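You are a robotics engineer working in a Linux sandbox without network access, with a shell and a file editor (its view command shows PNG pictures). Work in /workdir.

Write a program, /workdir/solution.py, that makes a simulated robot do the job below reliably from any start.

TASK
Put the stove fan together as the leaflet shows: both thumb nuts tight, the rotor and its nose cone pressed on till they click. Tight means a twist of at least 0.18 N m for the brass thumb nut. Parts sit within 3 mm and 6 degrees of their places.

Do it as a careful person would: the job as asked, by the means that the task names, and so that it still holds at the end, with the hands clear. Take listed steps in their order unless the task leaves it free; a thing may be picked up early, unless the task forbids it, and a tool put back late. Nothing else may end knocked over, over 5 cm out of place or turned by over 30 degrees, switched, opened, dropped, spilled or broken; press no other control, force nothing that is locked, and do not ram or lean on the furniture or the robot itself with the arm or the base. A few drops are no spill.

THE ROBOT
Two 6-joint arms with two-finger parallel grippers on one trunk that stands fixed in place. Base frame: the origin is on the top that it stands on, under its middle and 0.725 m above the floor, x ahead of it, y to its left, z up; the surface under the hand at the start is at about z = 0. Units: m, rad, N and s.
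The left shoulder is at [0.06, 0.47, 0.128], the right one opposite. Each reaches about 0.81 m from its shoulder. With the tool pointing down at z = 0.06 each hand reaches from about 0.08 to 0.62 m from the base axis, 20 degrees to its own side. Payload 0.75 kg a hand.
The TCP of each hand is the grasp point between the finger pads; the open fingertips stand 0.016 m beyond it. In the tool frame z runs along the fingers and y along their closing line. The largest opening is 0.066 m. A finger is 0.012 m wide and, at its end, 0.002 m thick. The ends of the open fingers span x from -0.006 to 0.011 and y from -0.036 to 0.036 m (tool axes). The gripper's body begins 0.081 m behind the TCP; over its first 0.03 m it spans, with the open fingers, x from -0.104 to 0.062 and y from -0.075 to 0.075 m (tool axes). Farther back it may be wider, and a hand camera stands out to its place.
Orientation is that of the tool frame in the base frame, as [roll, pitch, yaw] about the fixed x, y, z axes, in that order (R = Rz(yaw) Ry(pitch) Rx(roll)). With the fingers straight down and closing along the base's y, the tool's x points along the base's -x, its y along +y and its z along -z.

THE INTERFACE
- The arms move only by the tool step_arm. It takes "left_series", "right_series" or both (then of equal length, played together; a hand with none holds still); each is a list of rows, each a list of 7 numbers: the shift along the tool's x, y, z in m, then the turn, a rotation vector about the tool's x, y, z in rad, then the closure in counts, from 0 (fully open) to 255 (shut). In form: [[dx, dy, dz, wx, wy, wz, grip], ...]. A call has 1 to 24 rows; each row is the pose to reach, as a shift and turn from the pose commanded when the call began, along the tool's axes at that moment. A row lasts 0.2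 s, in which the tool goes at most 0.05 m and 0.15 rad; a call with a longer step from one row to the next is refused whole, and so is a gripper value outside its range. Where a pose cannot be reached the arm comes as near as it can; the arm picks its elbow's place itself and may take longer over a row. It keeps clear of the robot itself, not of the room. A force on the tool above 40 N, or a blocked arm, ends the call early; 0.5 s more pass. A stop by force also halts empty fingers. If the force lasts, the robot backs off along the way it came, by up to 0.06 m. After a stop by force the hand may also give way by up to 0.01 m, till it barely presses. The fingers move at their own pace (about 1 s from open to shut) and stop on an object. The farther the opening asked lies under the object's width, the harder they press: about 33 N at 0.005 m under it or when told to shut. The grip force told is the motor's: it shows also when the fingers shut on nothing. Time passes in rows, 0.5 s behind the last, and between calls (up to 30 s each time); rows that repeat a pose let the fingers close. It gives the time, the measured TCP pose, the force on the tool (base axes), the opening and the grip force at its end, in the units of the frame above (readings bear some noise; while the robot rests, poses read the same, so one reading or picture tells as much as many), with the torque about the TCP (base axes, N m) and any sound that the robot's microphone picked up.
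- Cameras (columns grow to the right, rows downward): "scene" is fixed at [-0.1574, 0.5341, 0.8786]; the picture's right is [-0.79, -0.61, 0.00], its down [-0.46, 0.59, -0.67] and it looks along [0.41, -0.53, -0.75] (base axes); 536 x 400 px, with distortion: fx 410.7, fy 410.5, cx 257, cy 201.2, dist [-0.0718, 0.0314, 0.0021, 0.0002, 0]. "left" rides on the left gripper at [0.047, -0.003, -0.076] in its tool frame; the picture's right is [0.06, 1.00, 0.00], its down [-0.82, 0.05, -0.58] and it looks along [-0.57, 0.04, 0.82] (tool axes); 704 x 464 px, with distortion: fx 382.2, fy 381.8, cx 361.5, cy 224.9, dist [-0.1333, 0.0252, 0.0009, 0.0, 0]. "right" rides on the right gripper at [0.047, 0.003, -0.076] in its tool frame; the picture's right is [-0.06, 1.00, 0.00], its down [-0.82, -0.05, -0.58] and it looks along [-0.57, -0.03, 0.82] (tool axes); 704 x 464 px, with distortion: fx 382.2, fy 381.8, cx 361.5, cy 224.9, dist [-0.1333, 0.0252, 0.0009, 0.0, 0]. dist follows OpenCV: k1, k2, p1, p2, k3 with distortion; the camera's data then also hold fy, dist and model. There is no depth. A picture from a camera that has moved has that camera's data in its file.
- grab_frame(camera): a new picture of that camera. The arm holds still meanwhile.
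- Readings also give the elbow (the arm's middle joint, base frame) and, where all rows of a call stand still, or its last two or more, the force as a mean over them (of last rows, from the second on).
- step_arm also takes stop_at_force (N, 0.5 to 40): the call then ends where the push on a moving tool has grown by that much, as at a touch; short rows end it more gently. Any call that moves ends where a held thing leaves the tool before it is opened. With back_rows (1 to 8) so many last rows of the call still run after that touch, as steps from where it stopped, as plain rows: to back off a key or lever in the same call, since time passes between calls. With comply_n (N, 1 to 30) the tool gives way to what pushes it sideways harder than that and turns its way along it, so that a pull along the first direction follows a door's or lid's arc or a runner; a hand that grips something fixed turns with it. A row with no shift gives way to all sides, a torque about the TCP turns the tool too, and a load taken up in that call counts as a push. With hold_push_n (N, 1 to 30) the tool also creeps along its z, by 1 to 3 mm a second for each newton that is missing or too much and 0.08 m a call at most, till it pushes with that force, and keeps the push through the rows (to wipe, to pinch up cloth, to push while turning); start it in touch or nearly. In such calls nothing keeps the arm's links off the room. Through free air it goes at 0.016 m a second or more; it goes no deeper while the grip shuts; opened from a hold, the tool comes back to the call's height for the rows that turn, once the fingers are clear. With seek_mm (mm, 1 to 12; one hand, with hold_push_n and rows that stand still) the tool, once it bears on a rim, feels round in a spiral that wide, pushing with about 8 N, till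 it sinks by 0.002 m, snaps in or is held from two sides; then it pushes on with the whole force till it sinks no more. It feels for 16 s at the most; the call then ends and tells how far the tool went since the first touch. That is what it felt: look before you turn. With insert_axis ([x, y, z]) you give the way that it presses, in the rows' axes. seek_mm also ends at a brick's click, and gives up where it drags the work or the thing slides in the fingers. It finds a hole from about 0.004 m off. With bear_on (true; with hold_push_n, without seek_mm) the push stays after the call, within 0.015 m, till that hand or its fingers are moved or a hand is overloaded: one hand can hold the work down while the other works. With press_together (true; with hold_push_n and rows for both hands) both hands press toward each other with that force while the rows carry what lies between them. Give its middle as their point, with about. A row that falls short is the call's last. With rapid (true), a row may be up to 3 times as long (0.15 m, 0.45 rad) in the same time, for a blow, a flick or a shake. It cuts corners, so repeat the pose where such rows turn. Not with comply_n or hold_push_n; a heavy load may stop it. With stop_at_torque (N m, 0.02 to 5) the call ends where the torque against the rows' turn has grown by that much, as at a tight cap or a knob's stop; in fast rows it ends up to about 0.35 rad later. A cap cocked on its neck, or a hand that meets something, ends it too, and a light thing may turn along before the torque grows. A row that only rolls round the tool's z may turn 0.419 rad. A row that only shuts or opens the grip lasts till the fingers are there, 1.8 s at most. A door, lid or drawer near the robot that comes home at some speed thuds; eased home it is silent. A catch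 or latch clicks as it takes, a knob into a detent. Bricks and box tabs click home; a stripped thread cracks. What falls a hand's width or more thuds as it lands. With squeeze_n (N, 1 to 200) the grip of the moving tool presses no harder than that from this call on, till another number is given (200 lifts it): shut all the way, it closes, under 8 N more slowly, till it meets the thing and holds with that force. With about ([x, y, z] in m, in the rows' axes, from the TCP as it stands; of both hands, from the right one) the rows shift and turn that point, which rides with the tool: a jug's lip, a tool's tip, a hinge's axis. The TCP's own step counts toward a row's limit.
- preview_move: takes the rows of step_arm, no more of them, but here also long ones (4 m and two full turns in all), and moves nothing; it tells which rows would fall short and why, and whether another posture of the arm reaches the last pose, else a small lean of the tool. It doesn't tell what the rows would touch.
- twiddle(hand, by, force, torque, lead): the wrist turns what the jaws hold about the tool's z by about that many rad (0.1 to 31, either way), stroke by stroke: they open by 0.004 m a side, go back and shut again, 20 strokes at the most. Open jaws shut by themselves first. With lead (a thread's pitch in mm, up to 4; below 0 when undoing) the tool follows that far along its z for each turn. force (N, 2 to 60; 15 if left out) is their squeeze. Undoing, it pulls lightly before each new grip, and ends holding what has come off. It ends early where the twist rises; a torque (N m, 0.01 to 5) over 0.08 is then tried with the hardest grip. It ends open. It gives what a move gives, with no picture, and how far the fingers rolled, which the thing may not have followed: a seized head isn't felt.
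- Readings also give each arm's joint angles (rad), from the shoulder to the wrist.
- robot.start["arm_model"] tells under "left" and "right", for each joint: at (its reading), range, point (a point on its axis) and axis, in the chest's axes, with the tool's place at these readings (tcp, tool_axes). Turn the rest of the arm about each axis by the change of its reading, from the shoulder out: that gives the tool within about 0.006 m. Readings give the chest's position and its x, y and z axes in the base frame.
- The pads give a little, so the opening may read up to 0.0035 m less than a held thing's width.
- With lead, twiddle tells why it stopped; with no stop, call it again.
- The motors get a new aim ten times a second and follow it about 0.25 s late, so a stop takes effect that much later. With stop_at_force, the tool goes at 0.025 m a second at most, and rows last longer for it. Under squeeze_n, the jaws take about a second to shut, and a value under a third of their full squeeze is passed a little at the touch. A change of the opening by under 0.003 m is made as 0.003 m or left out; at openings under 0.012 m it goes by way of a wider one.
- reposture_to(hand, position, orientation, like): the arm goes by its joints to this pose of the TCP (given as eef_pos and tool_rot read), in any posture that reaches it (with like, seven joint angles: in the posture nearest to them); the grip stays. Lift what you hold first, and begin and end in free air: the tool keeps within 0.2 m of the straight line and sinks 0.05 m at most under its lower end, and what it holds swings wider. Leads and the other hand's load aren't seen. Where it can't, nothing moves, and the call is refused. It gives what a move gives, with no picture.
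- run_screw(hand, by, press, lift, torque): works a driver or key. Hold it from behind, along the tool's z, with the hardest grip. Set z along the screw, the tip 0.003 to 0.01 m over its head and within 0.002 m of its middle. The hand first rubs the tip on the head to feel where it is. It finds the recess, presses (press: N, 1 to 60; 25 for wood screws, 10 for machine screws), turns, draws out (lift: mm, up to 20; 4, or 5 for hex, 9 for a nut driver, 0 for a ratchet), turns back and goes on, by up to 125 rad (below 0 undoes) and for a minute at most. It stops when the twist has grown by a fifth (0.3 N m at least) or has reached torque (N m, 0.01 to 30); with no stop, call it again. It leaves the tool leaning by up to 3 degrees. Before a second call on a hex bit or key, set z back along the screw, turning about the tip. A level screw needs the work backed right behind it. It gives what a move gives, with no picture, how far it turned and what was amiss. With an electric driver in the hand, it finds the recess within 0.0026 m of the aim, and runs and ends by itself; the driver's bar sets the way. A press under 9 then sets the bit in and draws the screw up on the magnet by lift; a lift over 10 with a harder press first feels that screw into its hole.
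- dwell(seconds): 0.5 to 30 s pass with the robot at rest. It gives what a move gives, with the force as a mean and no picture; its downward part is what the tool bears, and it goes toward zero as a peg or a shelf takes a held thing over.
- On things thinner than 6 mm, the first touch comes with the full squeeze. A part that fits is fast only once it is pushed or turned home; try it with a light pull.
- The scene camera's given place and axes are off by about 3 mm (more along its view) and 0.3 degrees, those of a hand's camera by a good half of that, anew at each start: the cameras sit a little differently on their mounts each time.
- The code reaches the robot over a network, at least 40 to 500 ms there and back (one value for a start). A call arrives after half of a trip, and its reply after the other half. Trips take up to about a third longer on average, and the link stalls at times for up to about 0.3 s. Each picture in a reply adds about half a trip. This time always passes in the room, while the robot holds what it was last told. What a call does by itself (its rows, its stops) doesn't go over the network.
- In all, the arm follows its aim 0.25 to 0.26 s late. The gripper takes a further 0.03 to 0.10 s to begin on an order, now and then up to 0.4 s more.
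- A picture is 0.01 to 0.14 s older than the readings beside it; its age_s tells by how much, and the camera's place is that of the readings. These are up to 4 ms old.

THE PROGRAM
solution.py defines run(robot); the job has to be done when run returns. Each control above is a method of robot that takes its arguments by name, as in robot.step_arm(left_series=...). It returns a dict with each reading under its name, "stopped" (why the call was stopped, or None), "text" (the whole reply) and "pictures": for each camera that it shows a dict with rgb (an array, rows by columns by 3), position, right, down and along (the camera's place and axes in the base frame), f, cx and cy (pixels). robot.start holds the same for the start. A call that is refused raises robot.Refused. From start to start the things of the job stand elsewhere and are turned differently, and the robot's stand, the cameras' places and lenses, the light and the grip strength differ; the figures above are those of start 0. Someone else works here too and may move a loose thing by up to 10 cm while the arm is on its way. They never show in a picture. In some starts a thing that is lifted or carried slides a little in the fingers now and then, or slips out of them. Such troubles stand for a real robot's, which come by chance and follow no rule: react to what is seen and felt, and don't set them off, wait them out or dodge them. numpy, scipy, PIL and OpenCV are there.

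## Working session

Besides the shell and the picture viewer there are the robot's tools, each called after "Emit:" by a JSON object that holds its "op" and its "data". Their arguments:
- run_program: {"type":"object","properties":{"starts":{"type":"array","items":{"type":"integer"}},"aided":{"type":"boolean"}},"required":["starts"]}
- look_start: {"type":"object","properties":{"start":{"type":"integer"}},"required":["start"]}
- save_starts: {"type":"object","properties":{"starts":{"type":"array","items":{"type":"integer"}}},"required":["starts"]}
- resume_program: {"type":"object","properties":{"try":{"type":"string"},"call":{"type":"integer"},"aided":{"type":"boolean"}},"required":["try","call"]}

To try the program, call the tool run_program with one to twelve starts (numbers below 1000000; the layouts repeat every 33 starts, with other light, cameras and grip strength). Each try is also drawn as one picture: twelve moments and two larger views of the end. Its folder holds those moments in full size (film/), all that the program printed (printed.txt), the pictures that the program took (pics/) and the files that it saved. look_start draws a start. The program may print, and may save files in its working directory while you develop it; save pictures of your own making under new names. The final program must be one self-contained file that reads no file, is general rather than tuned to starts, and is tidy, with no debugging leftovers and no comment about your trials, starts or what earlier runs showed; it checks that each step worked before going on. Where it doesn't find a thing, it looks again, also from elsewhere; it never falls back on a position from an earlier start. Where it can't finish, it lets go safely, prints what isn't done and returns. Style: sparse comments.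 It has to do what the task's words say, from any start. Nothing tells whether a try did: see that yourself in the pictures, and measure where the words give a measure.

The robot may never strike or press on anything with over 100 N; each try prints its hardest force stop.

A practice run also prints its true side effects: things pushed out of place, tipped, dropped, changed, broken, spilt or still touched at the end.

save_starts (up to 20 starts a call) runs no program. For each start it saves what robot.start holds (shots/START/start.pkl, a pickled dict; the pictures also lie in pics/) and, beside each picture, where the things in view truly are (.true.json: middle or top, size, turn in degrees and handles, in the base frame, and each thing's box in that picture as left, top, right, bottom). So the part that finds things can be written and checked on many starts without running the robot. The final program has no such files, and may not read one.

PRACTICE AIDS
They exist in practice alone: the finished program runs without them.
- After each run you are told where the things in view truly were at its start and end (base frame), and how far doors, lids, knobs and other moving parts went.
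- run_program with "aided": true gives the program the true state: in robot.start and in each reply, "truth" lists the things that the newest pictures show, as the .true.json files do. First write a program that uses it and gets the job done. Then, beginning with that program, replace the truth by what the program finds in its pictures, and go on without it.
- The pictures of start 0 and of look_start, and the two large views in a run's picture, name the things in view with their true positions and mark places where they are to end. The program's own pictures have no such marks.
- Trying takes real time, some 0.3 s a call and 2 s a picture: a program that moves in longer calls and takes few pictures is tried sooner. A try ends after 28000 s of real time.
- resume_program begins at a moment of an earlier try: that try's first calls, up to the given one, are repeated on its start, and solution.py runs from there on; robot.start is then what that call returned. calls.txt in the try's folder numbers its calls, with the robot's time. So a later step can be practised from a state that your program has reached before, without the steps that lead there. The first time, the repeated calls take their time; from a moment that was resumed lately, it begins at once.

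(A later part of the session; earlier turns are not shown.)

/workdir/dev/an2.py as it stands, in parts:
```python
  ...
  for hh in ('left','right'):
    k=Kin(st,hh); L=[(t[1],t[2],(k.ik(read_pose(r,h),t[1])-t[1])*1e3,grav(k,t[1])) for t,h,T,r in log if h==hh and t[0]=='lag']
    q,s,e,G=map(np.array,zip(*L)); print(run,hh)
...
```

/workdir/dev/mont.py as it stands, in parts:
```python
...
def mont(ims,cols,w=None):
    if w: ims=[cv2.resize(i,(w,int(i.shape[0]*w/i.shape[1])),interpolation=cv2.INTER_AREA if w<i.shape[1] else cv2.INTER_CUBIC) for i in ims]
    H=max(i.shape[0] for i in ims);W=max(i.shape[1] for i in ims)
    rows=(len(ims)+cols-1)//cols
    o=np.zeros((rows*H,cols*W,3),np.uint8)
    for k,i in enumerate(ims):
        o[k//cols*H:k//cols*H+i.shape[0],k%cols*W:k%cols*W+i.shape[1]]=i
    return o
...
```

```bash
cd /workdir; cat dev/vis.py; cat dev/fitmodel.py; cat dev/fs.py; cat dev/fp.py; cat dev/em.py
```

```text
import cv2, numpy as np
from scipy.spatial import ConvexHull
from kin import *
MM=0.001; GAM=[1.0]
def box(x0,x1,y0,y1,z0,z1):
    return np.array([[x,y,z] for x in (x0,x1) for y in (y0,y1) for z in (z0,z1)],float)
def ring(r,z,x=0,y=0,n=32):
    a=np.arange(n)*2*np.pi/n
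    return np.c_[x+r*np.cos(a),y+r*np.sin(a),np.full(n,float(z))]
def lathe(profile,x=0,y=0,n=32):
    return np.vstack([ring(r,z,x,y,n) for r,z in profile])
def prism(xz,y0,y1):
    return np.array([[x,y,z] for x,z in xz for y in (y0,y1)],float)
def apply(T,P): return P@T[:3,:3].T+T[:3,3]
def unit(v): return v/(np.linalg.norm(v,axis=-1,keepdims=True)+1e-12)

class Shape:
    def __init__(s,solids,marks=(),step=2.0,crease=0.8):
        s.V=np.vstack(list(solids)+[m for m,_ in marks])*MM
        planes=[];E=[];base=0
        for v in solids:
            hull=ConvexHull(v*MM); eq=hull.equations
            planes.append(eq[np.unique(np.round(eq*[1e4,1e4,1e4,1e6]),axis=0,return_index=True)[1]])
            for f,(tri,nb) in enumerate(zip(hull.simplices,hull.neighbors)):
                for k in range(3):
                    c=eq[f,:3]@eq[nb[k],:3]
                    if nb[k]>f and c<0.99999: E.append((base+tri[k-1],base+tri[k-2],eq[f,:3],eq[nb[k],:3],c>crease,False))
            base+=len(v)
        for v,n in marks:
            E+=[(base+k,base+(k+1)%len(v),n,n,False,True) for k in range(len(v))]; base+=len(v)
        s.planes=np.vstack(planes); s.first=np.cumsum([0]+[len(p) for p in planes[:-1]])
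        rows=[]
        for i,j,n1,n2,smooth,mark in E:
            L=np.linalg.norm(s.V[i]-s.V[j])/MM; n=max(1,int(round(L/step)))
            rows+=[(i,j,(k+.5)/n,*n1,*n2,smooth,mark,min(1,L/n/step)) for k in range(n)]
        a=np.array(rows,float); i,j=a[:,0].astype(int),a[:,1].astype(int)
        P=s.V[i]+a[:,2:3]*(s.V[j]-s.V[i]); D=unit(s.V[j]-s.V[i])
        t=(np.arange(12)+.5)*np.pi/6; u=a[:,3:6]; w=np.cross(D,u)
        inside=sum(s.contains(P+1e-4*(np.cos(b)*u+np.sin(b)*w)).astype(int) for b in t)
        keep=(a[:,10]>0)|((inside<12)&((inside!=6)|(a[:,9]>0)))
        s.i,s.j,s.fr=i[keep],j[keep],a[keep,2:3]
        s.P,s.D,s.n1,s.n2,s.smooth,s.w=P[keep],D[keep],a[keep,3:6],a[keep,6:9],a[keep,9]>0,a[keep,11]
    def contains(s,P):
        return (np.maximum.reduceat(P@s.planes[:,:3].T+s.planes[:,3],s.first,axis=1)<0).any(1)
    def hides(s,P,eye):
        a=P@s.planes[:,:3].T+s.planes[:,3]+5e-5; b=s.planes[:,:3]@eye+s.planes[:,3]+5e-5
        t=a/(a-b+1e-15)
        lo=np.maximum.reduceat(np.where(a>0,np.where(b>0,2,t),0),s.first,axis=1)
        hi=np.minimum.reduceat(np.where(b>0,t,1),s.first,axis=1)
        return (lo<hi).any(1)
    def visible(s,eye):
        v=eye-s.P; f1=(s.n1*v).sum(1)>0; f2=(s.n2*v).sum(1)>0
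        k=np.flatnonzero(np.where(s.smooth,f1^f2,f1|f2))
        return k[~s.hides(s.P[k],eye)]

class View:
    def __init__(s,p):
        s.rgb=p['rgb']; s.f=np.array([p['f'],p.get('fy',p['f'])]); s.c=np.array([p['cx'],p['cy']]); s.k=np.array(p.get('dist',np.zeros(5)),float)
        s.T=pose(Rot.from_matrix(np.c_[p['right'],p['down'],p['along']]).as_matrix(),p['position'])
        s.img=cv2.GaussianBlur(np.log(s.rgb.astype(np.float32)+40),(0,0),0.6)
        s.lin=cv2.GaussianBlur((s.rgb.astype(np.float32)/255)**GAM[0],(0,0),0.6)
        s.free=np.ones(s.rgb.shape[:2],bool)
    def project(s,P):
        z=np.maximum(P[...,2],1e-3); x=np.clip(P[...,0]/z,-1.6,1.6); y=np.clip(P[...,1]/z,-1.6,1.6); r=x*x+y*y; k=s.k
        g=1+r*(k[0]+r*(k[1]+r*k[4]))
        return np.stack([x*g+2*k[2]*x*y+k[3]*(r+2*x*x),y*g+k[2]*(r+2*y*y)+2*k[3]*x*y],-1)*s.f+s.c
    def rays(s,uv):
        K=np.array([[s.f[0],0,s.c[0]],[0,s.f[1],s.c[1]],[0,0,1]])
        n=cv2.undistortPointsIter(np.array(uv,float).reshape(-1,1,2),K,s.k,None,None,(3,20,1e-6))[:,0]
        return np.c_[n,np.ones(len(n))]
    def sees(s,uv):
        h,w=s.free.shape; u=np.rint(uv).astype(int)
        ok=(u[...,0]>1)&(u[...,0]<w-2)&(u[...,1]>1)&(u[...,1]<h-2)
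        return ok&s.free[np.clip(u[...,1],0,h-1),np.clip(u[...,0],0,w-1)]
    def outline(s,shape,T,others=()):
        k=shape.visible(inv(T)[:3,3]); P=apply(T,shape.P[k]); uv=s.project(P); ok=s.sees(uv)
        for o,To in others:
            Ti=inv(To); ok&=~o.hides(apply(Ti,P),Ti[:3,3])
        k,P,uv=k[ok],P[ok],uv[ok]
        t=(s.project(P+1e-4*shape.D[k]@T[:3,:3].T)-uv); L=np.linalg.norm(t,axis=1)*P[:,2]/1e-4/s.f[0]
        t=unit(t)
        return k,uv,np.c_[-t[:,1],t[:,0]],shape.w[k]*np.minimum(L,1)
    def edges(s,uv,n,reach):
        d=np.arange(-reach-1.5,reach+1.6,0.5); t=np.c_[n[:,1],-n[:,0]]; prof=0
        for a in (-1.3,0,1.3):
            g=((uv+a*t)[:,None]+d[None,:,None]*n[:,None]).astype(np.float32)
            prof=prof+cv2.remap(s.lin,g[...,0],g[...,1],cv2.INTER_LINEAR,borderMode=cv2.BORDER_REPLICATE)/3
        g=np.sqrt(((prof[:,2:]-prof[:,:-2])**2).mean(2)); d=d[2:-2]
        a,b,c=g[:,:-2],g[:,1:-1],g[:,2:]
        e=b/(prof[:,2:-2].mean(2)+0.15**GAM[0])/GAM[0]
        sal=np.where((b>=a)&(b>c),e*e/(e*e+0.03**2)*(1+np.minimum(e,0.3)),0)*s.sees(uv[:,None]+d[None,:,None]*n[:,None])
        m=(sal*np.exp(-0.5*(d/(0.7*reach))**2)).argmax(1); r=np.arange(len(m))
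        a,b,c=a[r,m],b[r,m],c[r,m]
        return d[m]+0.25*np.clip((a-c)/np.minimum(a-2*b+c,-1e-9),-1,1),np.minimum(sal[r,m],1)
    def maps(s):
        if not hasattr(s,'_m'):
            im=cv2.GaussianBlur(s.img,(0,0),0.7); gx=cv2.Sobel(im,-1,1,0)/8; gy=cv2.Sobel(im,-1,0,1)/8
            xx,yy,xy=(gx*gx).mean(2),(gy*gy).mean(2),(gx*gy).mean(2)
            e=np.hypot(xx-yy,2*xy); ang=0.5*np.arctan2(2*xy,xx-yy); e=e/(e+0.02**2)*s.free
            s._m=np.stack([cv2.GaussianBlur(cv2.dilate((e*np.cos(ang-k*np.pi/12)**16).astype(np.float32),np.ones((3,3))),(0,0),1.2) for k in range(12)])
            s._m-=0.7*s._m.mean(0)
        return s._m
    def slide(s,shape,T,reach,others=(),most=250):
        k,uv,n,w=s.outline(shape,T,others)
        if len(k)<8: return -1,T
        pick=np.searchsorted(np.cumsum(w),(np.arange(most)+.5)/most*w.sum())
        M=s.maps()
        if getattr(s,'_p',(0,))[0]!=reach: s._p=(reach,np.pad(M,((0,0),(reach,reach),(reach,reach))))
        M=s._p[1]; u=np.rint(uv[pick]).astype(int); o=np.rint(np.arctan2(n[pick,1],n[pick,0])*12/np.pi).astype(int)%12
        acc=np.zeros((2*reach+1,)*2,np.float32)
        for (x,y),c in zip(u,o): acc+=M[c,y:y+2*reach+1,x:x+2*reach+1]
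        y,x=np.unravel_index(acc.argmax(),acc.shape); c=uv[pick].mean(0)
        a,b=unit(s.rays([c,c+[x-reach,y-reach]]))
        return acc.max()/most,pose(rv(np.cross(a,b)))@T
def twist(x): return pose(rv(x[3:]),x[:3])
def fit(view,shape,T,sigma=(0.02,0.02,0.02,.1,.1,.1),reaches=(10,7,5,4,3,2,2,2),others=(),T0=None):
    T0=T if T0 is None else T0; W=np.diag(1/np.array(sigma)**2)
    for reach in reaches:
        k,uv,n,w=view.outline(shape,T,others)
        if len(k)<6: return T,0
        d,q=view.edges(uv,n,reach); P=shape.P[k]
        J=np.stack([((view.project(apply(T@twist(e*1e-5),P))-uv)*n).sum(1)/1e-5 for e in np.eye(6)],1)
        D=inv(T0)@T; x0=np.r_[D[:3,3],logr(D[:3,:3])]; x=np.zeros(6)
        for _ in range(4):
            ww=w*q/(1+((d-J@x)/(0.25*reach))**2)**2
            x=np.linalg.solve(J.T@(J*ww[:,None])+W,J.T@(ww*d)-W@x0)
        T=T@twist(x)
    return T,(w*q*np.exp(-0.5*(d-J@x)**2)).sum()/w.sum()
def draw(view,items,zoom=2,pad=25,gamma=0.7,size=None):
    pts=[view.outline(sh,T,[o for o in items if o[1] is not T])[1] for sh,T in items]
    a=np.vstack(pts); h,w=view.rgb.shape[:2]
    if len(a)==0: a=np.array([[0,0],[w,h]])
    x0,y0=np.maximum(a.min(0)-pad,0).astype(int); x1,y1=np.minimum(a.max(0)+pad,[w,h]).astype(int)
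    if size: zoom=size/max(x1-x0,y1-y0)
    im=cv2.resize(((view.rgb[y0:y1,x0:x1,::-1]/255.)**gamma*255).astype(np.uint8),None,fx=zoom,fy=zoom,interpolation=cv2.INTER_CUBIC)
    for p,col in zip(pts,[(0,255,0),(0,0,255),(255,128,0),(255,0,255),(0,255,255)]*5):
        for u in p: cv2.circle(im,tuple(np.rint(((u-[x0,y0]+.5)*zoom-.5)*16).astype(int)),12,col,-1,cv2.LINE_AA,4)
    return np.ascontiguousarray(im[::-1,::-1])
import sys,pickle; sys.path.insert(0,'/workdir/dev')
from vis import *
from mont import mont
FING=[np.array(p) for p in ([(0,218),(236,118),(250,175),(150,464),(0,464)],[(704,170),(488,108),(478,160),(560,464),(704,464)])]
def mkview(p):
    v=View(p); m=np.zeros(v.free.shape,np.uint8)
    for f in FING: cv2.fillPoly(m,[f],1)
    v.free=cv2.dilate(m,np.ones((15,15)))==0
    return v
def bundle(views,Ts,make,par,free,reaches=(4,3,3,2,2,2),step=2.0,prior=None):
    par=dict(par)
    for reach in reaches:
        sh=Shape(*make(**par),step=step); dV=[]
        for n in free:
            so,ma=make(**dict(par,**{n:par[n]+0.01})); dV.append((np.vstack(list(so)+[m for m,_ in ma])*MM-sh.V)/0.01)
        N=len(free); rows=[]
        for vi,(v,T) in enumerate(zip(views,Ts)):
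            k,uv,n,w=v.outline(sh,T); d,q=v.edges(uv,n,reach); P=sh.P[k]
            J=np.zeros((len(k),N+6*len(views)))
            for a,D in enumerate(dV):
                dP=D[sh.i[k]]*(1-sh.fr[k])+D[sh.j[k]]*sh.fr[k]
                J[:,a]=((v.project(apply(T,P+0.01*dP))-uv)*n).sum(1)/0.01
            J[:,N+6*vi:N+6*vi+6]=np.stack([((v.project(apply(T@twist(e*1e-5),P))-uv)*n).sum(1)/1e-5 for e in np.eye(6)],1)
            rows.append((J,d,w*q))
        J,d,w=[np.concatenate(a) for a in zip(*rows)]; x=np.zeros(J.shape[1])
        W=np.diag(np.r_[np.full(N,0.1),np.tile(1/np.array(prior or [.01,.01,.01,.1,.1,.1])**2,len(views))])
        for _ in range(4):
            ww=w/(1+((d-J@x)/(0.3*reach))**2)**2; H=J.T@(J*ww[:,None])+W
            x=np.linalg.solve(H,J.T@(ww*d))
        for a,n in enumerate(free): par[n]+=x[a]
        Ts=[T@twist(x[N+6*i:N+6*i+6]) for i,T in enumerate(Ts)]
    print({n:round(float(par[n]),2) for n in par},'rms',np.sqrt((ww*(d-J@x)**2).sum()/ww.sum()).round(3))
    return par,Ts
def thing(truth,name,k=0):
    t=[t for t in truth['things'] if name in t['name']][k] if isinstance(truth,dict) else [t for t in truth if name in t['name']][k]
    return pose(rz(np.radians(t['yaw'])),[*t['centre'][:2],0])
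from fitmodel import *
def stand(bx,by,bz,px,py,p0,p1,sx,sr,st,c0,cw,cz,c1,cy,nx,ny,r0,r1,ry,rh,dz,dr,dy,ch,**k):
    so=[box(-bx,bx,-by,by,0,bz),box(-px,px,-ny,ny,p0,p1),prism([(-c0,bz),(c0,bz),(-cw,cz),(cw,cz)],-cy,cy),prism([(-c1,p0),(c1,p0),(-cw,cz),(cw,cz)],-cy,cy)]
    for s in (-1,1):
        so+=[lathe([(sr,p1),(sr,st-ch),(sr-ch,st)],x=s*sx,n=24),box(s*nx,s*px,-py,py,p0,p1),box(s*r0,s*r1,-py,py,p1,rh)]
        so+=[box(s*nx,s*r1,t*ry,t*py,p1,rh) for t in (-1,1)]
    so.append(lathe([(dr,cy),(dr,dy)],y=dz)[:,[0,2,1]]*[1,-1,1])
    return so,[]
par=dict(bx=60,by=42,bz=7.5,px=46.6,py=24.2,p0=101,p1=109,sx=36.7,sr=3,st=175,c0=34,cw=11,cz=45.5,c1=30,cy=17.5,nx=12,ny=18.5,r0=21,r1=24,ry=21,rh=111.5,dz=27,dr=13,dy=19.5,ch=1)
st,log,pics=pickle.load(open('/workdir/runs/008_start3/log.pkl','rb'))
Ts=pickle.load(open('/workdir/dev/stand_fit.pkl','rb'))[1]
for g in (2.2,1.0):
  GAM[0]=g; views=[mkview(p) for p in pics]
  for it in range(2):
    par,Ts=bundle(views,Ts,stand,par,[n for n in par if n not in('bx',)],reaches=(3,2,2,2,2))
sh=Shape(*stand(**par))
pickle.dump((par,Ts),open('/workdir/dev/stand_fit2.pkl','wb'))
cv2.imwrite('/workdir/view/m1.png',mont([draw(views[i],[(sh,Ts[i])],size=900,gamma=0.5)[:600] for i in (13,18)],3))
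from fitmodel import *
UP=np.array([0,0,1.])
def sink(bx,by,h,cx,cz,ly,lz,hx,hr,**f):
    so=[box(-cx,cx,-by,by,0,cz)]
    for s in (-1,1):
        so+=[box(s*cx,s*bx,-by,by,0,h),box(-cx,cx,s*ly,s*by,cz,lz)]
        for k in range(5):
            x,z,z0=f[f'x{k}'],f[f'z{k}'],f[f'r{k}']; n=unit(np.array([z0-z,x-bx]))*f['t']/2
            so.append(prism([(s*(bx-1+a*n[0]),z0+a*n[1]) for a in (-1,1)]+[(s*(x+a*n[0]),z+a*n[1]) for a in (-1,1)],-f['fy'],f['fy']))
    return so,[(ring(hr,h,s*hx,n=16),UP) for s in (-1,1)]
def strap(L,w,t,a,b,h,hx,hr,tt):
    return [box(-b,b,-w,w,h-tt,h)]+[box(s*a,s*b,-w,w,0,h-tt) for s in (-1,1)]+[box(s*b,s*L,-w,w,0,t) for s in (-1,1)],[(ring(hr,t,s*hx,n=16),UP) for s in (-1,1)]
def motor(w,y0,y1,c,r1,s1,r2,s2,s3,r3):
    a=np.arange(5)*np.pi/8
    xz=[(sx*(w-c+c*np.cos(b)),14+sz*(w-c+c*np.sin(b))) for b in a for sx in(-1,1) for sz in (-1,1)]
    f=lambda p:lathe(p,y=14,n=24)[:,[0,2,1]]*[1,-1,1]
    return [prism(xz,y0,y1),f([(r1,-y0),(r1,s1)]),f([(r2,s1),(r2,s2),(r3,s3)])],[]
def tile(w,z0,z1,bx,by,fx,f0,f1,fz,ox,oy):
    return [box(-w+ox,w+ox,-w+oy,w+oy,z0,z1),box(-bx,bx,-by,by,0,z0)]+[box(-fx,fx,s*f0,s*f1,0,fz) for s in (-1,1)],[]
def spacer(r,h,hr): return [lathe([(r,0),(r,h)])],[(ring(hr,h,n=16),UP)]
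def nut(r,h,hr,r0,z0): return [lathe([(r,z0),(r,h)]),lathe([(r0,0),(r0,z0)])],[(ring(hr,h,n=16),UP)]
def cone(r,z1,r2,z2,r3,z3,r4,h): return [lathe([(r,0),(r,z1),(r2,z2),(r3,z3),(r4,h)])],[]
def rotor(r,h,pr,ph,bz,pit,**b):
    xy=[(b[f'x{k}'],s*b[f'y{k}']) for k in range(6) for s in(-1,1)]
    v=np.array([(x,y,z) for x,y in xy for z in (-0.5,0.5)])@rx(pit).T+[0,0,bz]
    return [lathe([(r,0),(r,h)]),lathe([(pr,h),(pr,ph)],n=24)]+[v@rz(k*2*np.pi/3).T for k in range(3)],[]
P=dict(
sink=(sink,dict(bx=46,by=20,h=32,cx=14.5,cz=20,ly=13,lz=24,hx=36,hr=3.6,t=1.8,fy=20,x0=80,z0=5,r0=2,x1=79,z1=17.5,r1=9,x2=77,z2=30.5,r2=16,x3=74,z3=43,r3=23,x4=70,z4=55.5,r4=31),['hx','t']),
strap=(strap,dict(L=46,w=11,t=3,a=14.5,b=17.5,h=19,hx=36,hr=3.6,tt=3),['L']),
motor=(motor,dict(w=14,y0=-13,y1=13,c=4,r1=4.3,s1=26,r2=2.2,s2=37.5,s3=40,r3=0.8),['w','y1','r3']),
tile=(tile,dict(w=20,z0=14,z1=18,bx=10,by=35,fx=30,f0=27,f1=35,fz=4,ox=0,oy=0),['w','z1']),
spacer=(spacer,dict(r=7.5,h=14,hr=3.3),['r']),
nut=(nut,dict(r=13,h=16,hr=3.2,r0=7,z0=5),['r','h','r0']),
cone=(cone,dict(r=11,z1=8,r2=9.5,z2=13,r3=6,z3=17,r4=2,h=19),['r','h','z2','z3']),
rotor=(rotor,dict(r=10,h=26,pr=3.5,ph=32,bz=8,pit=0.35,x0=8,y0=5,x1=42,y1=15,x2=64,y2=17,x3=72,y3=15.5,x4=77,y4=11.5,x5=79,y5=6),['ph','x0','x2','x3','x4']))
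if __name__=='__main__':
  st,log,pics=pickle.load(open('/workdir/runs/007_start30/log.pkl','rb')); out=[]; res={}
  for name in sys.argv[1:]:
    mk,par,fixed=P[name]; W=thing(st['truth'],name); views=[mkview(p) for p in pics if p['tag'][0]==name]; step=1.0
    sh=Shape(*mk(**par),step=step); Ts=[]
    for v in views:
        Ws=[W]
        if name=='motor': Ws=[W@pose(rz(a))@pose(p=[0,0.014,0]) for a in np.arange(4)*np.pi/2]
        if name=='rotor':
            t=[t for t in st['truth'] if 'rotor' in t['name']][0] if isinstance(st['truth'],list) else None
            Ws=[W@pose(rz(a)) for a in np.arange(24)*np.pi/36]
        sc,T=max((v.slide(sh,inv(v.T)@w,60) for w in Ws),key=lambda a:a[0])
        small=name in('spacer','nut','cone')
        T,q=fit(v,sh,T,sigma=[.005]*3+[.002 if small else .03]*3,reaches=(8,6,4,3,3)); Ts.append(T); print(round(sc,2),round(q,2),end='; ')
    print()
    for it in range(3): par,Ts=bundle(views,Ts,mk,par,[n for n in par if n not in fixed],reaches=(8,6,4,3,2,2) if it==0 else (4,3,2,2),step=step,prior=[.01]*3+[1e-4]*3 if small else None)
    sh=Shape(*mk(**par),step=1.5); pickle.dump((par,Ts),open(f'/workdir/dev/{name}_fit.pkl','wb'))
    idx={'sink':(1,3,5,8),'rotor':(0,2,3,8)}.get(name,(0,1,2,4)[:len(views)] if len(views)>4 else (0,1,2,2))
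    out+=[draw(views[i],[(sh,Ts[i])],size=480,pad=10) for i in idx]
  cv2.imwrite('/workdir/view/m1.png',mont(out,4))
from fitmodel import *
from rob import *
from scipy.optimize import least_squares
np.set_printoptions(precision=1,suppress=True,linewidth=200)
st,log,pics=pickle.load(open('/workdir/runs/008_start3/log.pkl','rb'))
par,Ts=pickle.load(open('stand_fit3.pkl','rb')); h='right'; k=Kin(st,h); W=thing(st['truth'],'stand')
X=inv(read_pose(st,h))@View(st['pictures'][h]).T
print(X[:3]*1000)
views=[View(p) for p in pics]
qs=[k.ik(v.T@inv(X),read_q(p['read'],h)) for v,p in zip(views,pics)]
KP=np.vstack([box(-60,60,-42,42,4,4)[::2],box(-46,46,-24,24,108,108)[::2],[[36,0,175],[-36,0,175]]])*MM
def grav(q):
    T,P,A=k.chain(q); ms=[(1,(P[1]+P[2])/2,0.8),(2,(P[2]+P[4])/2,0.7),(4,P[5],0.2),(5,apply(T,np.array([-0.01,0,-0.1])),0.7)]
    return np.array([sum(np.cross(c-P[j],[0,0,-9.81*m])@A[j] for i,c,m in ms if i>=j) for j in range(6)])
G=[grav(q) for q in qs]
groups=dict(off=[50]*6,camt=[2]*3,camr=[3]*3,world=[1,1,.1,.1,.1,8],g=[20]*6,sg=[20]*6,toolt=[10]*3,toolr=[50]*3,base=[5,5,5,20,20,1],sc=[20]*6)
def run(names,show=False):
    sig=np.concatenate([groups[n] for n in names])
    def unpack(x):
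        d={n:np.zeros(len(v)) for n,v in groups.items()}; i=0
        for n in names: d[n]=x[i:i+len(groups[n])]*1e-3; i+=len(groups[n])
        return d
    def pred(d,i):
        q=qs[i]; return inv(pose(p=[.06,-.47,.1])@twist(d['base'])@pose(p=[-.06,.47,-.1])@k.fk(q+d['off']+d['g']*G[i]+d['sg']*np.tanh(G[i]/0.05)+d['sc']*(q-k.q0))@twist(np.r_[d['toolt'],d['toolr']])@X@twist(np.r_[d['camt'],d['camr']]))@W@twist(d['world'])
    def f(x):
        d=unpack(x)
        return np.r_[np.concatenate([(v.project(apply(pred(d,i),KP))-v.project(apply(Ts[i],KP))).ravel() for i,v in enumerate(views)]),x/sig]
    r=least_squares(f,np.zeros(len(sig)),loss='soft_l1',x_scale=sig)
    e=r.fun[:-len(sig)].reshape(len(views),-1); d=unpack(r.x)
    print(names,'median rms px',np.median(np.sqrt((e**2).mean(1))).round(2)); print('   ',{n:(d[n]*1e3).round(1).tolist() for n in names})
    if show:
        for i in range(len(views)):
            print(i,np.sqrt((e[i]**2).mean()).round(1),(k.ik(k.fk(qs[i])@X@pred(d,i)@inv(Ts[i])@inv(X),qs[i])-qs[i])*1e3,G[i])
b=['camt','camr','world']
run(b+['off']);run(b+['off','g']);run(b+['off','g','sg']);run(b+['off','toolt','toolr']);run(b+['off','g','toolt','toolr']);run(b+['off','g','base']);run(b+['off','g','sc']);run(b+['off','g','sg','toolt','toolr','base'],True)
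```

```bash
cd /workdir/dev; sed -i "s/if h==hh and t\[0\]=='lag'/if h==hh and isinstance(t,tuple) and t[0]=='lag'/" an2.py; python3 an2.py ../runs/012_*; python3 - <<E
import pickle
for n in 'stand_fit3 sink_fit strap_fit motor_fit tile_fit spacer_fit nut_fit cone_fit rotor_fit'.split():
    print(n,{k:round(float(v),2) for k,v in pickle.load(open(n+'.pkl','rb'))[0].items()})
E
cat mont.py showpics.py layouts.py
```

```text
../runs/012_start22 left
   0 [0.5 0.  1.3 0. ] rms 2.7 G 0.0 0.0
   1 [1.4 3.1 6.3 1.8] rms 3.0 G 1.8 7.5 [(1.9, -2, 17), (3.8, -1, 26), (5.8, 2, 35), (7.2, 4, 43), (7.0, 5, 40), (4.8, 3, 32), (7.5, 5, 45)]
   2 [  0.8   1.7 -10.3   4.3] rms 4.5 G 3.6 4.4 [(3.6, 0, 14), (3.7, 2, 14), (3.7, 4, 8), (3.6, 2, 13), (4.1, 2, 19), (4.3, -2, 13), (4.4, 0, 18)]
   3 [-2.  -5.1  2.   2.3] rms 5.5 G -0.0 0.0
   4 [-0.1  3.7  3.7 -0.2] rms 3.9 G 0.1 0.9 [(0.1, -2, 3), (0.1, -6, 6), (0.1, 0, 2), (0.1, -6, 5), (0.6, -4, 4), (0.9, 1, 7), (0.8, -1, 7)]
   5 [ 2.3 -1.2  0.6 -0.2] rms 6.1 G -0.0 0.0
../runs/012_start22 right
   0 [0.2 0.  2.3 0. ] rms 3.0 G 0.0 0.0
   1 [2.  2.9 7.6 1.5] rms 3.1 G 1.8 7.5
   2 [0.7 1.6 5.5 0.3] rms 5.4 G 3.6 4.4
   3 [-2.3  4.9  1.9  4.4] rms 6.0 G -0.0 0.0
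   4 [0.4 3.1 3.6 0.7] rms 4.4 G 0.1 0.9
   5 [ 2.4 -0.   2.8 -0.2] rms 5.6 G -0.0 0.0
../runs/012_start9 left
   0 [-0.6  0.   2.2  0. ] rms 2.3 G 0.0 0.0
   1 [2.1 3.  6.9 1.8] rms 2.8 G 1.8 7.5 [(1.9, -2, 18), (3.8, -1, 27), (5.8, 3, 38), (7.2, 4, 42), (7.0, 3, 44), (4.8, 1, 32), (7.5, 4, 45)]
   2 [-1.1  2.1 25.3 -4.3] rms 4.8 G 3.6 4.4 [(3.6, -2, 14), (3.7, -1, 16), (3.7, -4, 15), (3.6, -4, 20), (4.1, 3, 13), (4.3, -1, 15), (4.4, 3, 16)]
   3 [  0.5 -10.    2.8   1.7] rms 5.3 G -0.0 0.0
   4 [-0.3  3.2  4.4 -0.1] rms 4.3 G 0.1 0.9 [(0.1, -4, 5), (0.1, -5, 3), (0.1, -4, 7), (0.1, -4, 3), (0.6, -6, 4), (0.9, -1, 9), (0.8, -1, 5)]
   5 [-0.5  2.4  2.  -0.6] rms 5.5 G -0.0 0.0
../runs/012_start9 right
   0 [0.1 0.  1.9 0. ] rms 2.2 G 0.0 0.0
   1 [2.4 3.1 8.6 1.6] rms 2.5 G 1.9 7.5
   2 [10.2 -0.9 -8.4  3.7] rms 4.3 G 3.6 4.4
   3 [ 0.4 -2.7  2.4  1.1] rms 5.7 G -0.0 0.0
   4 [ 0.1  4.6  4.2 -1.9] rms 3.1 G 0.1 0.9
   5 [-1.2 -0.1  2.4  0. ] rms 5.5 G -0.0 0.0
stand_fit3 {'bx': 59.28, 'by': 41.43, 'bz': 7.55, 'px': 45.94, 'py': 23.88, 'p0': 100.08, 'p1': 108.0, 'sx': 36.0, 'sr': 2.81, 'st': 175.0, 'c0': 33.6, 'cw': 10.89, 'cz': 45.03, 'c1': 29.82, 'cy': 17.42, 'nx': 12.14, 'ny': 17.92, 'r0': 20.57, 'r1': 23.51, 'ry': 20.46, 'rh': 110.03, 'dz': 26.14, 'dr': 11.46, 'dy': 21.67, 'ch': 1.19}
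sink_fit {'bx': 46.03, 'by': 20.09, 'h': 32.99, 'cx': 14.56, 'cz': 20.3, 'ly': 13.44, 'lz': 25.21, 'hx': 36.0, 'hr': 3.68, 't': 1.8, 'fy': 20.0, 'x0': 80.0, 'z0': 4.76, 'r0': 2.25, 'x1': 79.11, 'z1': 17.75, 'r1': 9.37, 'x2': 77.13, 'z2': 30.6, 'r2': 17.73, 'x3': 74.16, 'z3': 42.9, 'r3': 24.33, 'x4': 70.52, 'z4': 54.97, 'r4': 30.97}
strap_fit {'L': 46.0, 'w': 10.83, 't': 4.2, 'a': 15.01, 'b': 17.83, 'h': 18.09, 'hx': 36.25, 'hr': 4.01, 'tt': 3.18}
motor_fit {'w': 14.0, 'y0': -13.04, 'y1': 13.0, 'c': 4.31, 'r1': 4.36, 's1': 26.57, 'r2': 2.09, 's2': 38.21, 's3': 41.04, 'r3': 0.8}
tile_fit {'w': 20.0, 'z0': 13.86, 'z1': 18.0, 'bx': 9.84, 'by': 34.69, 'fx': 29.88, 'f0': 26.23, 'f1': 34.78, 'fz': 3.6, 'ox': -0.1, 'oy': 0.09}
spacer_fit {'r': 7.5, 'h': 13.47, 'hr': 3.53}
nut_fit {'r': 13.0, 'h': 16.0, 'hr': 3.3, 'r0': 7.0, 'z0': 5.48}
cone_fit {'r': 11.0, 'z1': 9.69, 'r2': 9.11, 'z2': 13.0, 'r3': 6.09, 'z3': 17.0, 'r4': 2.0, 'h': 19.0}
rotor_fit {'r': 12.23, 'h': 24.94, 'pr': 2.98, 'ph': 32.0, 'bz': 7.01, 'pit': 0.28, 'x0': 8.0, 'y0': 5.61, 'x1': 41.42, 'y1': 18.52, 'x2': 64.0, 'y2': 19.44, 'x3': 72.0, 'y3': 17.93, 'x4': 77.0, 'y4': 11.78, 'x5': 77.66, 'y5': 7.31}
import cv2,numpy as np,sys
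def mont(ims,cols,w=None):
    if w: ims=[cv2.resize(i,(w,int(i.shape[0]*w/i.shape[1])),interpolation=cv2.INTER_AREA if w<i.shape[1] else cv2.INTER_CUBIC) for i in ims]
    H=max(i.shape[0] for i in ims);W=max(i.shape[1] for i in ims)
    rows=(len(ims)+cols-1)//cols
    o=np.zeros((rows*H,cols*W,3),np.uint8)
    for k,i in enumerate(ims):
        o[k//cols*H:k//cols*H+i.shape[0],k%cols*W:k%cols*W+i.shape[1]]=i
    return o
if __name__=='__main__':
    out,cols,w=sys.argv[1],int(sys.argv[2]),int(sys.argv[3])
    ims=[]
    for f in sys.argv[4:]:
        i=cv2.imread(f); cv2.putText(i,f[-30:].replace('pics/',''),(3,14),0,0.45,(0,255,255),1); ims.append(i)
    cv2.imwrite(out,mont(ims,cols,w or None))
import sys,pickle,cv2,numpy as np
sys.path.insert(0,'/workdir/dev')
from mont import mont
st,log,pics=pickle.load(open(sys.argv[1]+'/log.pkl','rb'))
names=sys.argv[3].split(',')
ims=[]
for i,p in enumerate(pics):
    if p['tag'][0] in names:
        im=np.ascontiguousarray(p['rgb'][::-1,::-1,::-1])
        if len(sys.argv)>4:
            w=int(sys.argv[4]); im=np.ascontiguousarray(im[max(0,295-w//2):295+w//2,343-w//2:343+w//2]); im=cv2.resize(im,None,fx=400/w,fy=400/w,interpolation=cv2.INTER_CUBIC)
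        cv2.putText(im,str(i),(3,18),0,0.6,(0,255,255),1); ims.append(im)
cv2.imwrite(sys.argv[2],mont(ims,4))
import json,pickle,numpy as np,cv2
from collections import defaultdict
for s in range(33):
    d=json.load(open(f'shots/{s}/pics/000_scene.true.json'))
    st=pickle.load(open(f'shots/{s}/start.pkl','rb'))
    print('==',s,'cam',st['pictures']['scene']['position'],round(st['pictures']['scene']['f']),st['pictures']['scene']['rgb'].shape,st['pictures']['left']['rgb'].shape,st['pictures']['left']['f'],'L',st['left_eef_pos'],'R',st['right_eef_pos'])
    print('   ','; '.join(f"{t['name'].split()[-1]} {t['centre'][0]:.2f},{t['centre'][1]:.2f} {t['yaw']:.0f}"+(f" t{t['tilt']}" if t['tilt'] else '') for t in d['things']))
```

View /workdir/view/m1.png

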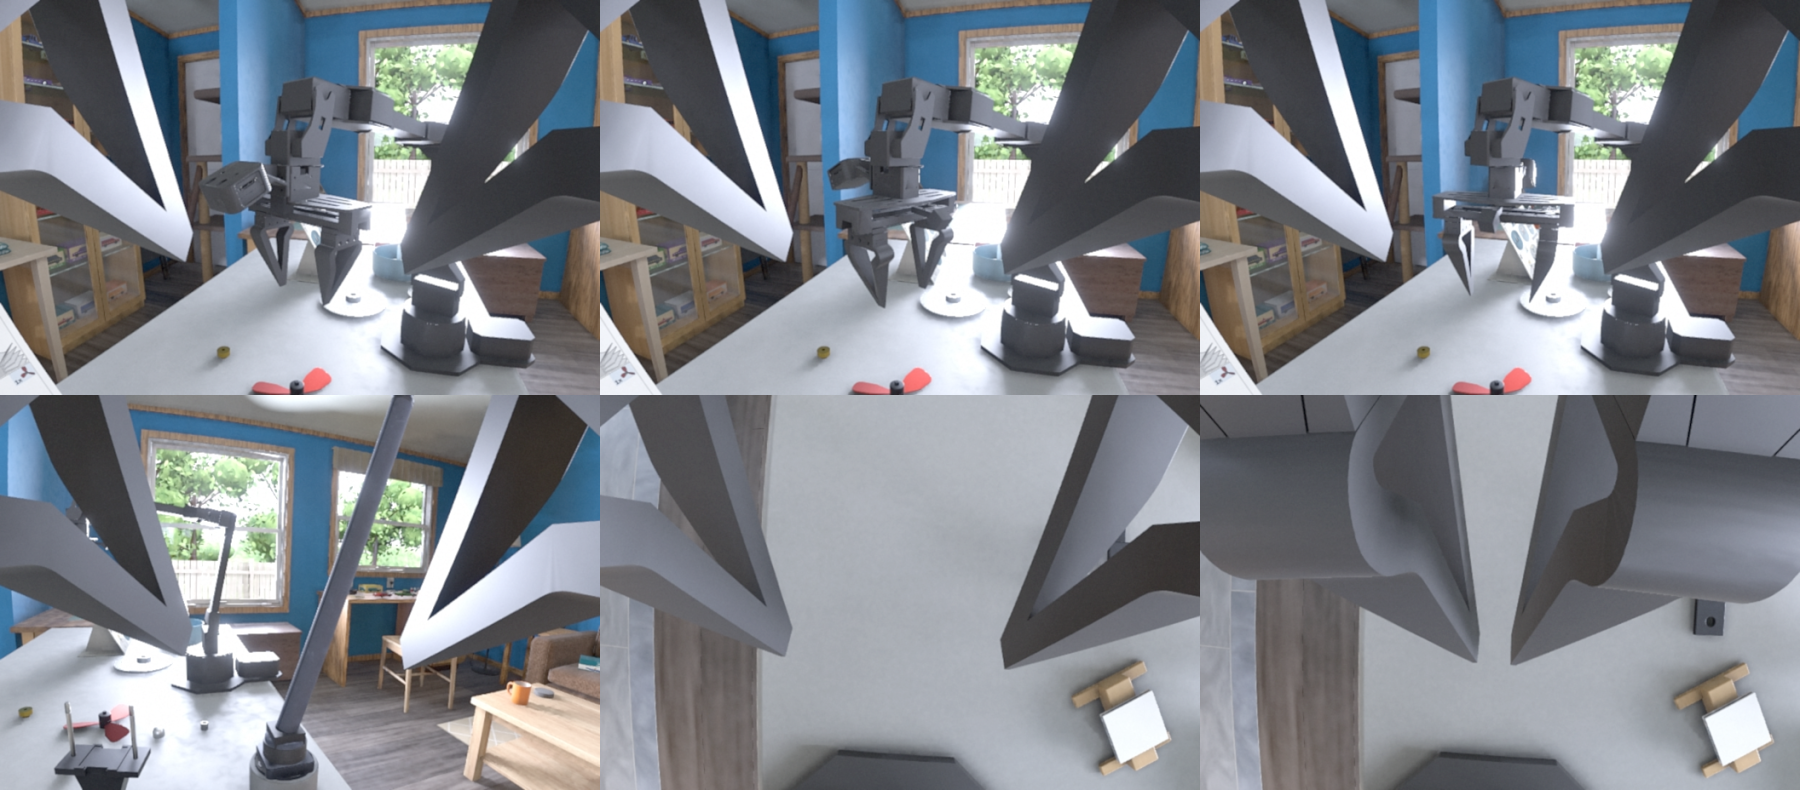

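```bash
cd /workdir
python3 - <<E
import json,pickle,numpy as np
d=json.load(open('shots/0/pics/000_scene.true.json'))
for t in d['things']: print({k:v for k,v in t.items() if k!='box'})
for s in range(33):
    T={}
    for c in ('scene','left','right'):
        try: d=json.load(open(f'shots/{s}/pics/000_{c}.true.json'))
        except: continue
        for t in d['things']: T[t['name']]=t
    f=lambda k:' '.join(f"{t['centre'][0]*100:.0f},{t['centre'][1]*100:.0f}"+(f"/{t['yaw']:.0f}" if k in('leaflet','stand') else '') for n,t in T.items() if k in n and ('rest' not in n))
    print(s,' | '.join(k[:3]+' '+f(k) for k in ('leaflet','stand','tile','sink','motor','strap','spacer','nut','rotor','cone')))
st=pickle.load(open('shots/5/start.pkl','rb')); print(st.keys()); print(st['arm_model']['left']); print(st['chest position'],st['chest axes']); print({k:v for k,v in st['pictures']['left'].items() if k!='rgb'})
E
```

```text
{'name': 'stove fan stand', 'centre': [0.282, 0.061, 0.087], 'size': [0.12, 0.085, 0.175], 'yaw': 88.0, 'tilt': 0, 'foot_top_z': [0.0, 0.175]}
{'name': 'thermoelectric tile', 'centre': [0.249, 0.35, 0.016], 'size': [0.04, 0.04, 0.004], 'yaw': -110.0, 'tilt': 0, 'foot_top_z': [0.014, 0.018]}
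{'name': 'finned heat sink', 'centre': [0.15, -0.118, 0.028], 'size': [0.16, 0.04, 0.057], 'yaw': -118.0, 'tilt': 0, 'foot_top_z': [0.0, 0.057]}
{'name': 'fan motor', 'centre': [0.364, 0.198, 0.014], 'size': [0.028, 0.028, 0.053], 'yaw': -104.0, 'tilt': 90, 'foot_top_z': [0.0, 0.028]}
{'name': 'motor strap', 'centre': [0.062, 0.198, 0.009], 'size': [0.092, 0.022, 0.019], 'yaw': 134.0, 'tilt': 0, 'foot_top_z': [0.0, 0.019]}
{'name': 'steel spacer', 'centre': [0.332, 0.386, 0.007], 'size': [0.015, 0.015, 0.014], 'yaw': -125.0, 'tilt': 0, 'foot_top_z': [0.0, 0.014]}
{'name': 'steel spacer', 'centre': [0.363, 0.0, 0.007], 'size': [0.015, 0.015, 0.014], 'yaw': 90.0, 'tilt': 0, 'foot_top_z': [0.0, 0.014]}
{'name': 'brass thumb nut', 'centre': [0.385, -0.422, 0.008], 'size': [0.026, 0.026, 0.016], 'yaw': -171.0, 'tilt': 0, 'foot_top_z': [0.0, 0.016]}
{'name': 'brass thumb nut', 'centre': [0.3, -0.44, 0.008], 'size': [0.026, 0.026, 0.016], 'yaw': -34.0, 'tilt': 0, 'foot_top_z': [0.0, 0.016]}
{'name': 'three-vaned rotor', 'centre': [0.379, -0.207, 0.016], 'size': [0.142, 0.126, 0.032], 'yaw': 120.0, 'tilt': 0, 'foot_top_z': [0.0, 0.032]}
{'name': 'nose cone', 'centre': [0.405, -0.354, 0.01], 'size': [0.022, 0.022, 0.019], 'yaw': 176.0, 'tilt': 0, 'foot_top_z': [0.0, 0.019]}
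{'name': 'leaflet', 'centre': [0.554, 0.169, 0.118], 'size': [0.42, 0.235, 0.236], 'yaw': -96.0, 'tilt': 0, 'foot_top_z': [0.0, 0.236]}
{'name': 'fountain cover', 'centre': [0.245, -0.62, 0.013], 'size': [0.176, 0.176, 0.026], 'yaw': -90.0, 'tilt': 0, 'foot_top_z': [0.0, 0.026]}
{'name': 'tile rest', 'centre': [0.249, 0.35, 0.007], 'size': [0.06, 0.07, 0.014], 'yaw': -110.0, 'tilt': 0, 'foot_top_z': [0.0, 0.014]}
0 lea 55,17/-96 | sta 28,6/88 | til 25,35 | sin 15,-12 | mot 36,20 6,20 | str 6,20 | spa 36,0 | nut 30,-44 | rot 38,-21 | con 40,-35
1 lea 56,20/-91 | sta 17,2/133 | til 26,34 | sin 15,18 | mot 30,24 37,31 | str 37,31 | spa 25,-19 | nut 12,-24 | rot 50,-25 | con 15,-10
2 lea 57,18/-89 | sta 22,0/73 | til 24,32 | sin 36,5 | mot 27,18 40,26 | str 40,26 | spa 40,-11 | nut 50,-17 | rot 35,-27 | con 20,-38
3 lea 57,18/-90 | sta 21,-26/-13 | til 19,21 | sin 25,3 | mot 28,10 38,12 | str 38,12 | spa 43,-6 | nut 34,-10 | rot 47,-32 | con 28,-17
4 lea 57,18/-94 | sta 49,-16/102 | til 20,32 | sin 15,2 | mot 34,19 35,32 | str 35,32 | spa 35,-28 | nut 26,-1 | rot 25,-35 | con 29,-12
5 lea 56,11/-88 | sta 30,-3/51 | til 23,15 | sin 44,-20 | mot 37,10 37,28 | str 37,28 | spa 30,10 | nut 24,-15 | rot 25,-26 | con 41,-43
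6 lea 56,18/-88 | sta 19,3/-1 | til 17,33 | sin 25,18 | mot 37,10 25,36 | str 25,36 | spa 18,-37 | nut 50,-12 | rot 35,-21 | con 58,-17
7 lea 58,16/-89 | sta 17,1/25 | til 27,30 | sin 23,16 | mot 40,13 34,40 | str 34,40 | spa 49,-23 | nut 37,8 | rot 32,-23 | con 34,-1
8 lea 55,19/-90 | sta 34,-7/-155 | til 34,26 | sin 21,14 | mot 37,15 24,40 | str 24,40 | spa 34,6 | nut 27,-20 | rot 14,-4 | con 49,-7
9 lea 57,18/-89 | sta 23,3/167 | til 19,30 | sin 11,17 | mot 39,18 30,32 | str 30,32 | spa 10,-20 | nut 32,-11 | rot 30,-25 | con 18,-19
10 lea  | sta 21,12/28 | til 17,29 | sin 19,-12 | mot 37,16 38,-1 | str 38,-1 | spa 23,-22 | nut 41,-26 | rot 47,-39 | con 48,-24
11 lea 56,18/-95 | sta 25,-1/15 | til 18,31 | sin 14,10 | mot 37,11 36,21 | str 36,21 | spa 21,-10 | nut 28,10 | rot 39,-30 | con 25,-39
12 lea  | sta 19,-13/-87 | til 32,23 | sin 18,7 | mot 38,2 3,16 | str 3,16 | spa 31,-44 | nut 38,-8 | rot 23,-32 | con 43,-31
13 lea 57,16/-87 | sta 26,-2/-139 | til 38,28 | sin 21,22 | mot 25,12 23,40 | str 23,40 | spa 41,-30 | nut 45,-29 | rot 25,-26 | con 29,-42
14 lea 54,13/-90 | sta 31,-7/171 | til 22,24 | sin 12,2 | mot 35,17 34,26 | str 34,26 | spa 18,2 | nut 32,-34 | rot 36,-23 | con 26,-38
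15 lea 55,20/-86 | sta 21,-0/-95 | til 24,30 | sin 16,17 | mot 30,9 38,23 | str 38,23 | spa 24,-33 | nut 17,-19 | rot 45,-41 | con 38,-21
16 lea 51,7/-92 | sta 22,1/-89 | til 32,28 | sin 16,18 | mot 28,15 18,35 | str 18,35 | spa 15,3 | nut 31,-7 | rot 9,-19 | con 20,-35
17 lea 57,17/-90 | sta 37,-2/-6 | til 30,17 | sin 15,-8 | mot 39,20 32,28 | str 32,28 | spa 31,-14 | nut 34,-19 | rot 11,-29 | con 34,-43
18 lea 54,28/-91 | sta 44,-10/176 | til 14,34 | sin 25,18 | mot 36,17 28,36 | str 28,36 | spa 28,-24 | nut 33,-36 | rot 7,-19 | con 27,-2
19 lea 57,18/-88 | sta 32,-6/-69 | til 32,30 | sin 20,14 | mot 36,18 38,7 | str 38,7 | spa 19,3 | nut 19,-33 | rot 38,-24 | con 49,-7
20 lea 51,11/-91 | sta 30,-9/52 | til 24,25 | sin 20,11 | mot 33,15 16,34 | str 16,34 | spa 33,-23 | nut 23,-43 | rot 22,-32 | con 36,-52
21 lea 56,19/-88 | sta 37,3/-83 | til 28,31 | sin 14,16 | mot 36,24 36,32 | str 36,32 | spa 41,16 | nut 44,-10 | rot 20,-15 | con 31,-28
22 lea 55,18/-93 | sta 26,-2/-90 | til 17,23 | sin 26,15 | mot 37,23 14,6 | str 14,6 | spa 36,2 | nut 49,-8 | rot 27,-34 | con 19,-8
23 lea 57,24/-94 | sta 20,-4/124 | til 26,35 | sin 19,10 | mot 38,14 37,3 | str 37,3 | spa 18,-24 | nut 15,-36 | rot 51,-22 | con 24,-16
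24 lea 56,19/-92 | sta 18,-4/-78 | til 18,26 | sin 9,10 | mot 35,8 36,19 | str 36,19 | spa 37,-7 | nut 43,-8 | rot 31,-24 | con 18,-33
25 lea 58,20/-89 | sta 31,-8/-142 | til 25,33 | sin 23,8 | mot 39,22 36,33 | str 36,33 | spa 25,-41 | nut 8,-26 | rot 48,-26 | con 20,-46
26 lea 56,17/-93 | sta 16,-7/-121 | til 25,31 | sin 14,20 | mot 37,22 38,44 | str 38,44 | spa 20,9 | nut 41,-36 | rot 36,-22 | con 20,-40
27 lea 57,23/-89 | sta 25,-6/-123 | til 31,34 | sin 27,18 | mot 39,22 40,35 | str 40,35 | spa 10,-6 | nut 5,-28 | rot 36,-38 | con 43,-20
28 lea 56,20/-89 | sta 23,2/163 | til 18,38 | sin 12,20 | mot 30,24 36,4 | str 36,4 | spa 34,-20 | nut 35,-8 | rot 22,-15 | con 29,-39
29 lea 56,16/-91 | sta 33,4/111 | til 21,33 | sin 15,9 | mot 32,20 34,34 | str 34,34 | spa 49,-20 | nut 40,-44 | rot 28,-21 | con 50,-36
30 lea 53,19/-90 | sta 12,-8/95 | til 26,31 | sin 10,21 | mot 29,13 27,19 | str 27,19 | spa 24,2 | nut 29,-2 | rot 16,-27 | con 41,-28
31 lea 56,15/-89 | sta 19,-7/62 | til 17,21 | sin 9,8 | mot 28,13 34,35 | str 34,35 | spa 34,-3 | nut 30,-40 | rot 24,-25 | con 56,-11
32 lea 56,14/-94 | sta 24,-4/159 | til 19,34 | sin 12,23 | mot 27,14 14,12 | str 14,12 | spa 23,-25 | nut 25,-32 | rot 38,-41 | con 23,-17
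dict_keys(['stopped', 'text', 'time_s', 'left_eef_pos', 'left_tool_rot', 'left_force', 'left_ft_torque', 'left_width', 'left_grip_force', 'left_joint angles', 'left_elbow', 'right_eef_pos', 'right_tool_rot', 'right_force', 'right_ft_torque', 'right_width', 'right_grip_force', 'right_joint angles', 'right_elbow', 'chest position', 'chest axes', 'pictures', 'arm_model'])
{'at': [0.92694, 0.43825, 0.0, 0.87371, -0.00087, 1.8422, 0.9266], 'range': [[-3.05433, 3.05433], [-1.81514, 1.22173], [0.0, 0.0], [0.03491, 3.10669], [-3.05433, 3.05433], [-1.8326, 2.19911], [-3.05433, 3.05433]], 'point': [[0.06, 0.47, -0.048], [0.06, 0.47, 0.0], [0.06, 0.47, 0.0], [0.1688, 0.3251, 0.2464], [0.2848, 0.1704, 0.2976], [0.3429, 0.0931, 0.3232], [0.3421, 0.0942, 0.2185]], 'axis': [[0.0, 0.0, -1.0], [0.7998, 0.6003, 0.0], [0.0, 0.0, 0.0], [0.7998, 0.6003, 0.0], [-0.5803, 0.7731, -0.256], [0.7997, 0.6004, 0.0008], [0.0069, -0.0106, 0.9999]], 'slides': [False, False, False, False, False, False, False], 'tcp': [0.3416, 0.0952, 0.1235], 'tool_axes': [[-1.0, -0.0008, 0.0061], [-0.0007, 0.9999, 0.0106], [-0.0061, 0.0106, -0.9999]]}
[-0.0, -0.0001, 0.128] [[1.0, -0.0002, 0.0], [0.0002, 1.0, 0.0], [0.0, 0.0, 1.0]]
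{'position': array([0.2964, 0.0913, 0.3277]), 'right': array([-0.0612,  0.998 ,  0.0121]), 'down': array([0.8201, 0.0433, 0.5707]), 'along': array([ 0.569 ,  0.0449, -0.821 ]), 'f': 382.2, 'cx': 361.5, 'cy': 224.9, 'fy': 381.8, 'dist': array([-0.1333,  0.0252,  0.0009,  0.    ,  0.    ]), 'model': 'radial', 'age_s': 0.115}
```

```bash
cd /workdir/dev; cat ../runs/012_start9/printed.txt | tail -8; python3 - <<E
from rob import *
import cv2
from mont import mont
st,log,pics=pickle.load(open('../runs/012_start9/log.pkl','rb'))
ims=[]
for i in (4,5,6,7,8,9):
    im=np.ascontiguousarray(pics[i]['rgb'][:,:,::-1]); im=((im/255)**0.7*255).astype(np.uint8)
    for x in range(0,704,50): cv2.line(im,(x,0),(x,8 if x%100 else 16),(0,0,255),1); cv2.line(im,(0,x),(8 if x%100 else 16,x),(0,0,255),1)
    ims.append(im)
cv2.imwrite('../view/m1.png',mont(ims,2))
E
```

```text
0 0.066 0.1
60 0.0501 0.0
120 0.035 0.2
180 0.019 0.0
220 0.01 0.1
255 0.0 23.3
```

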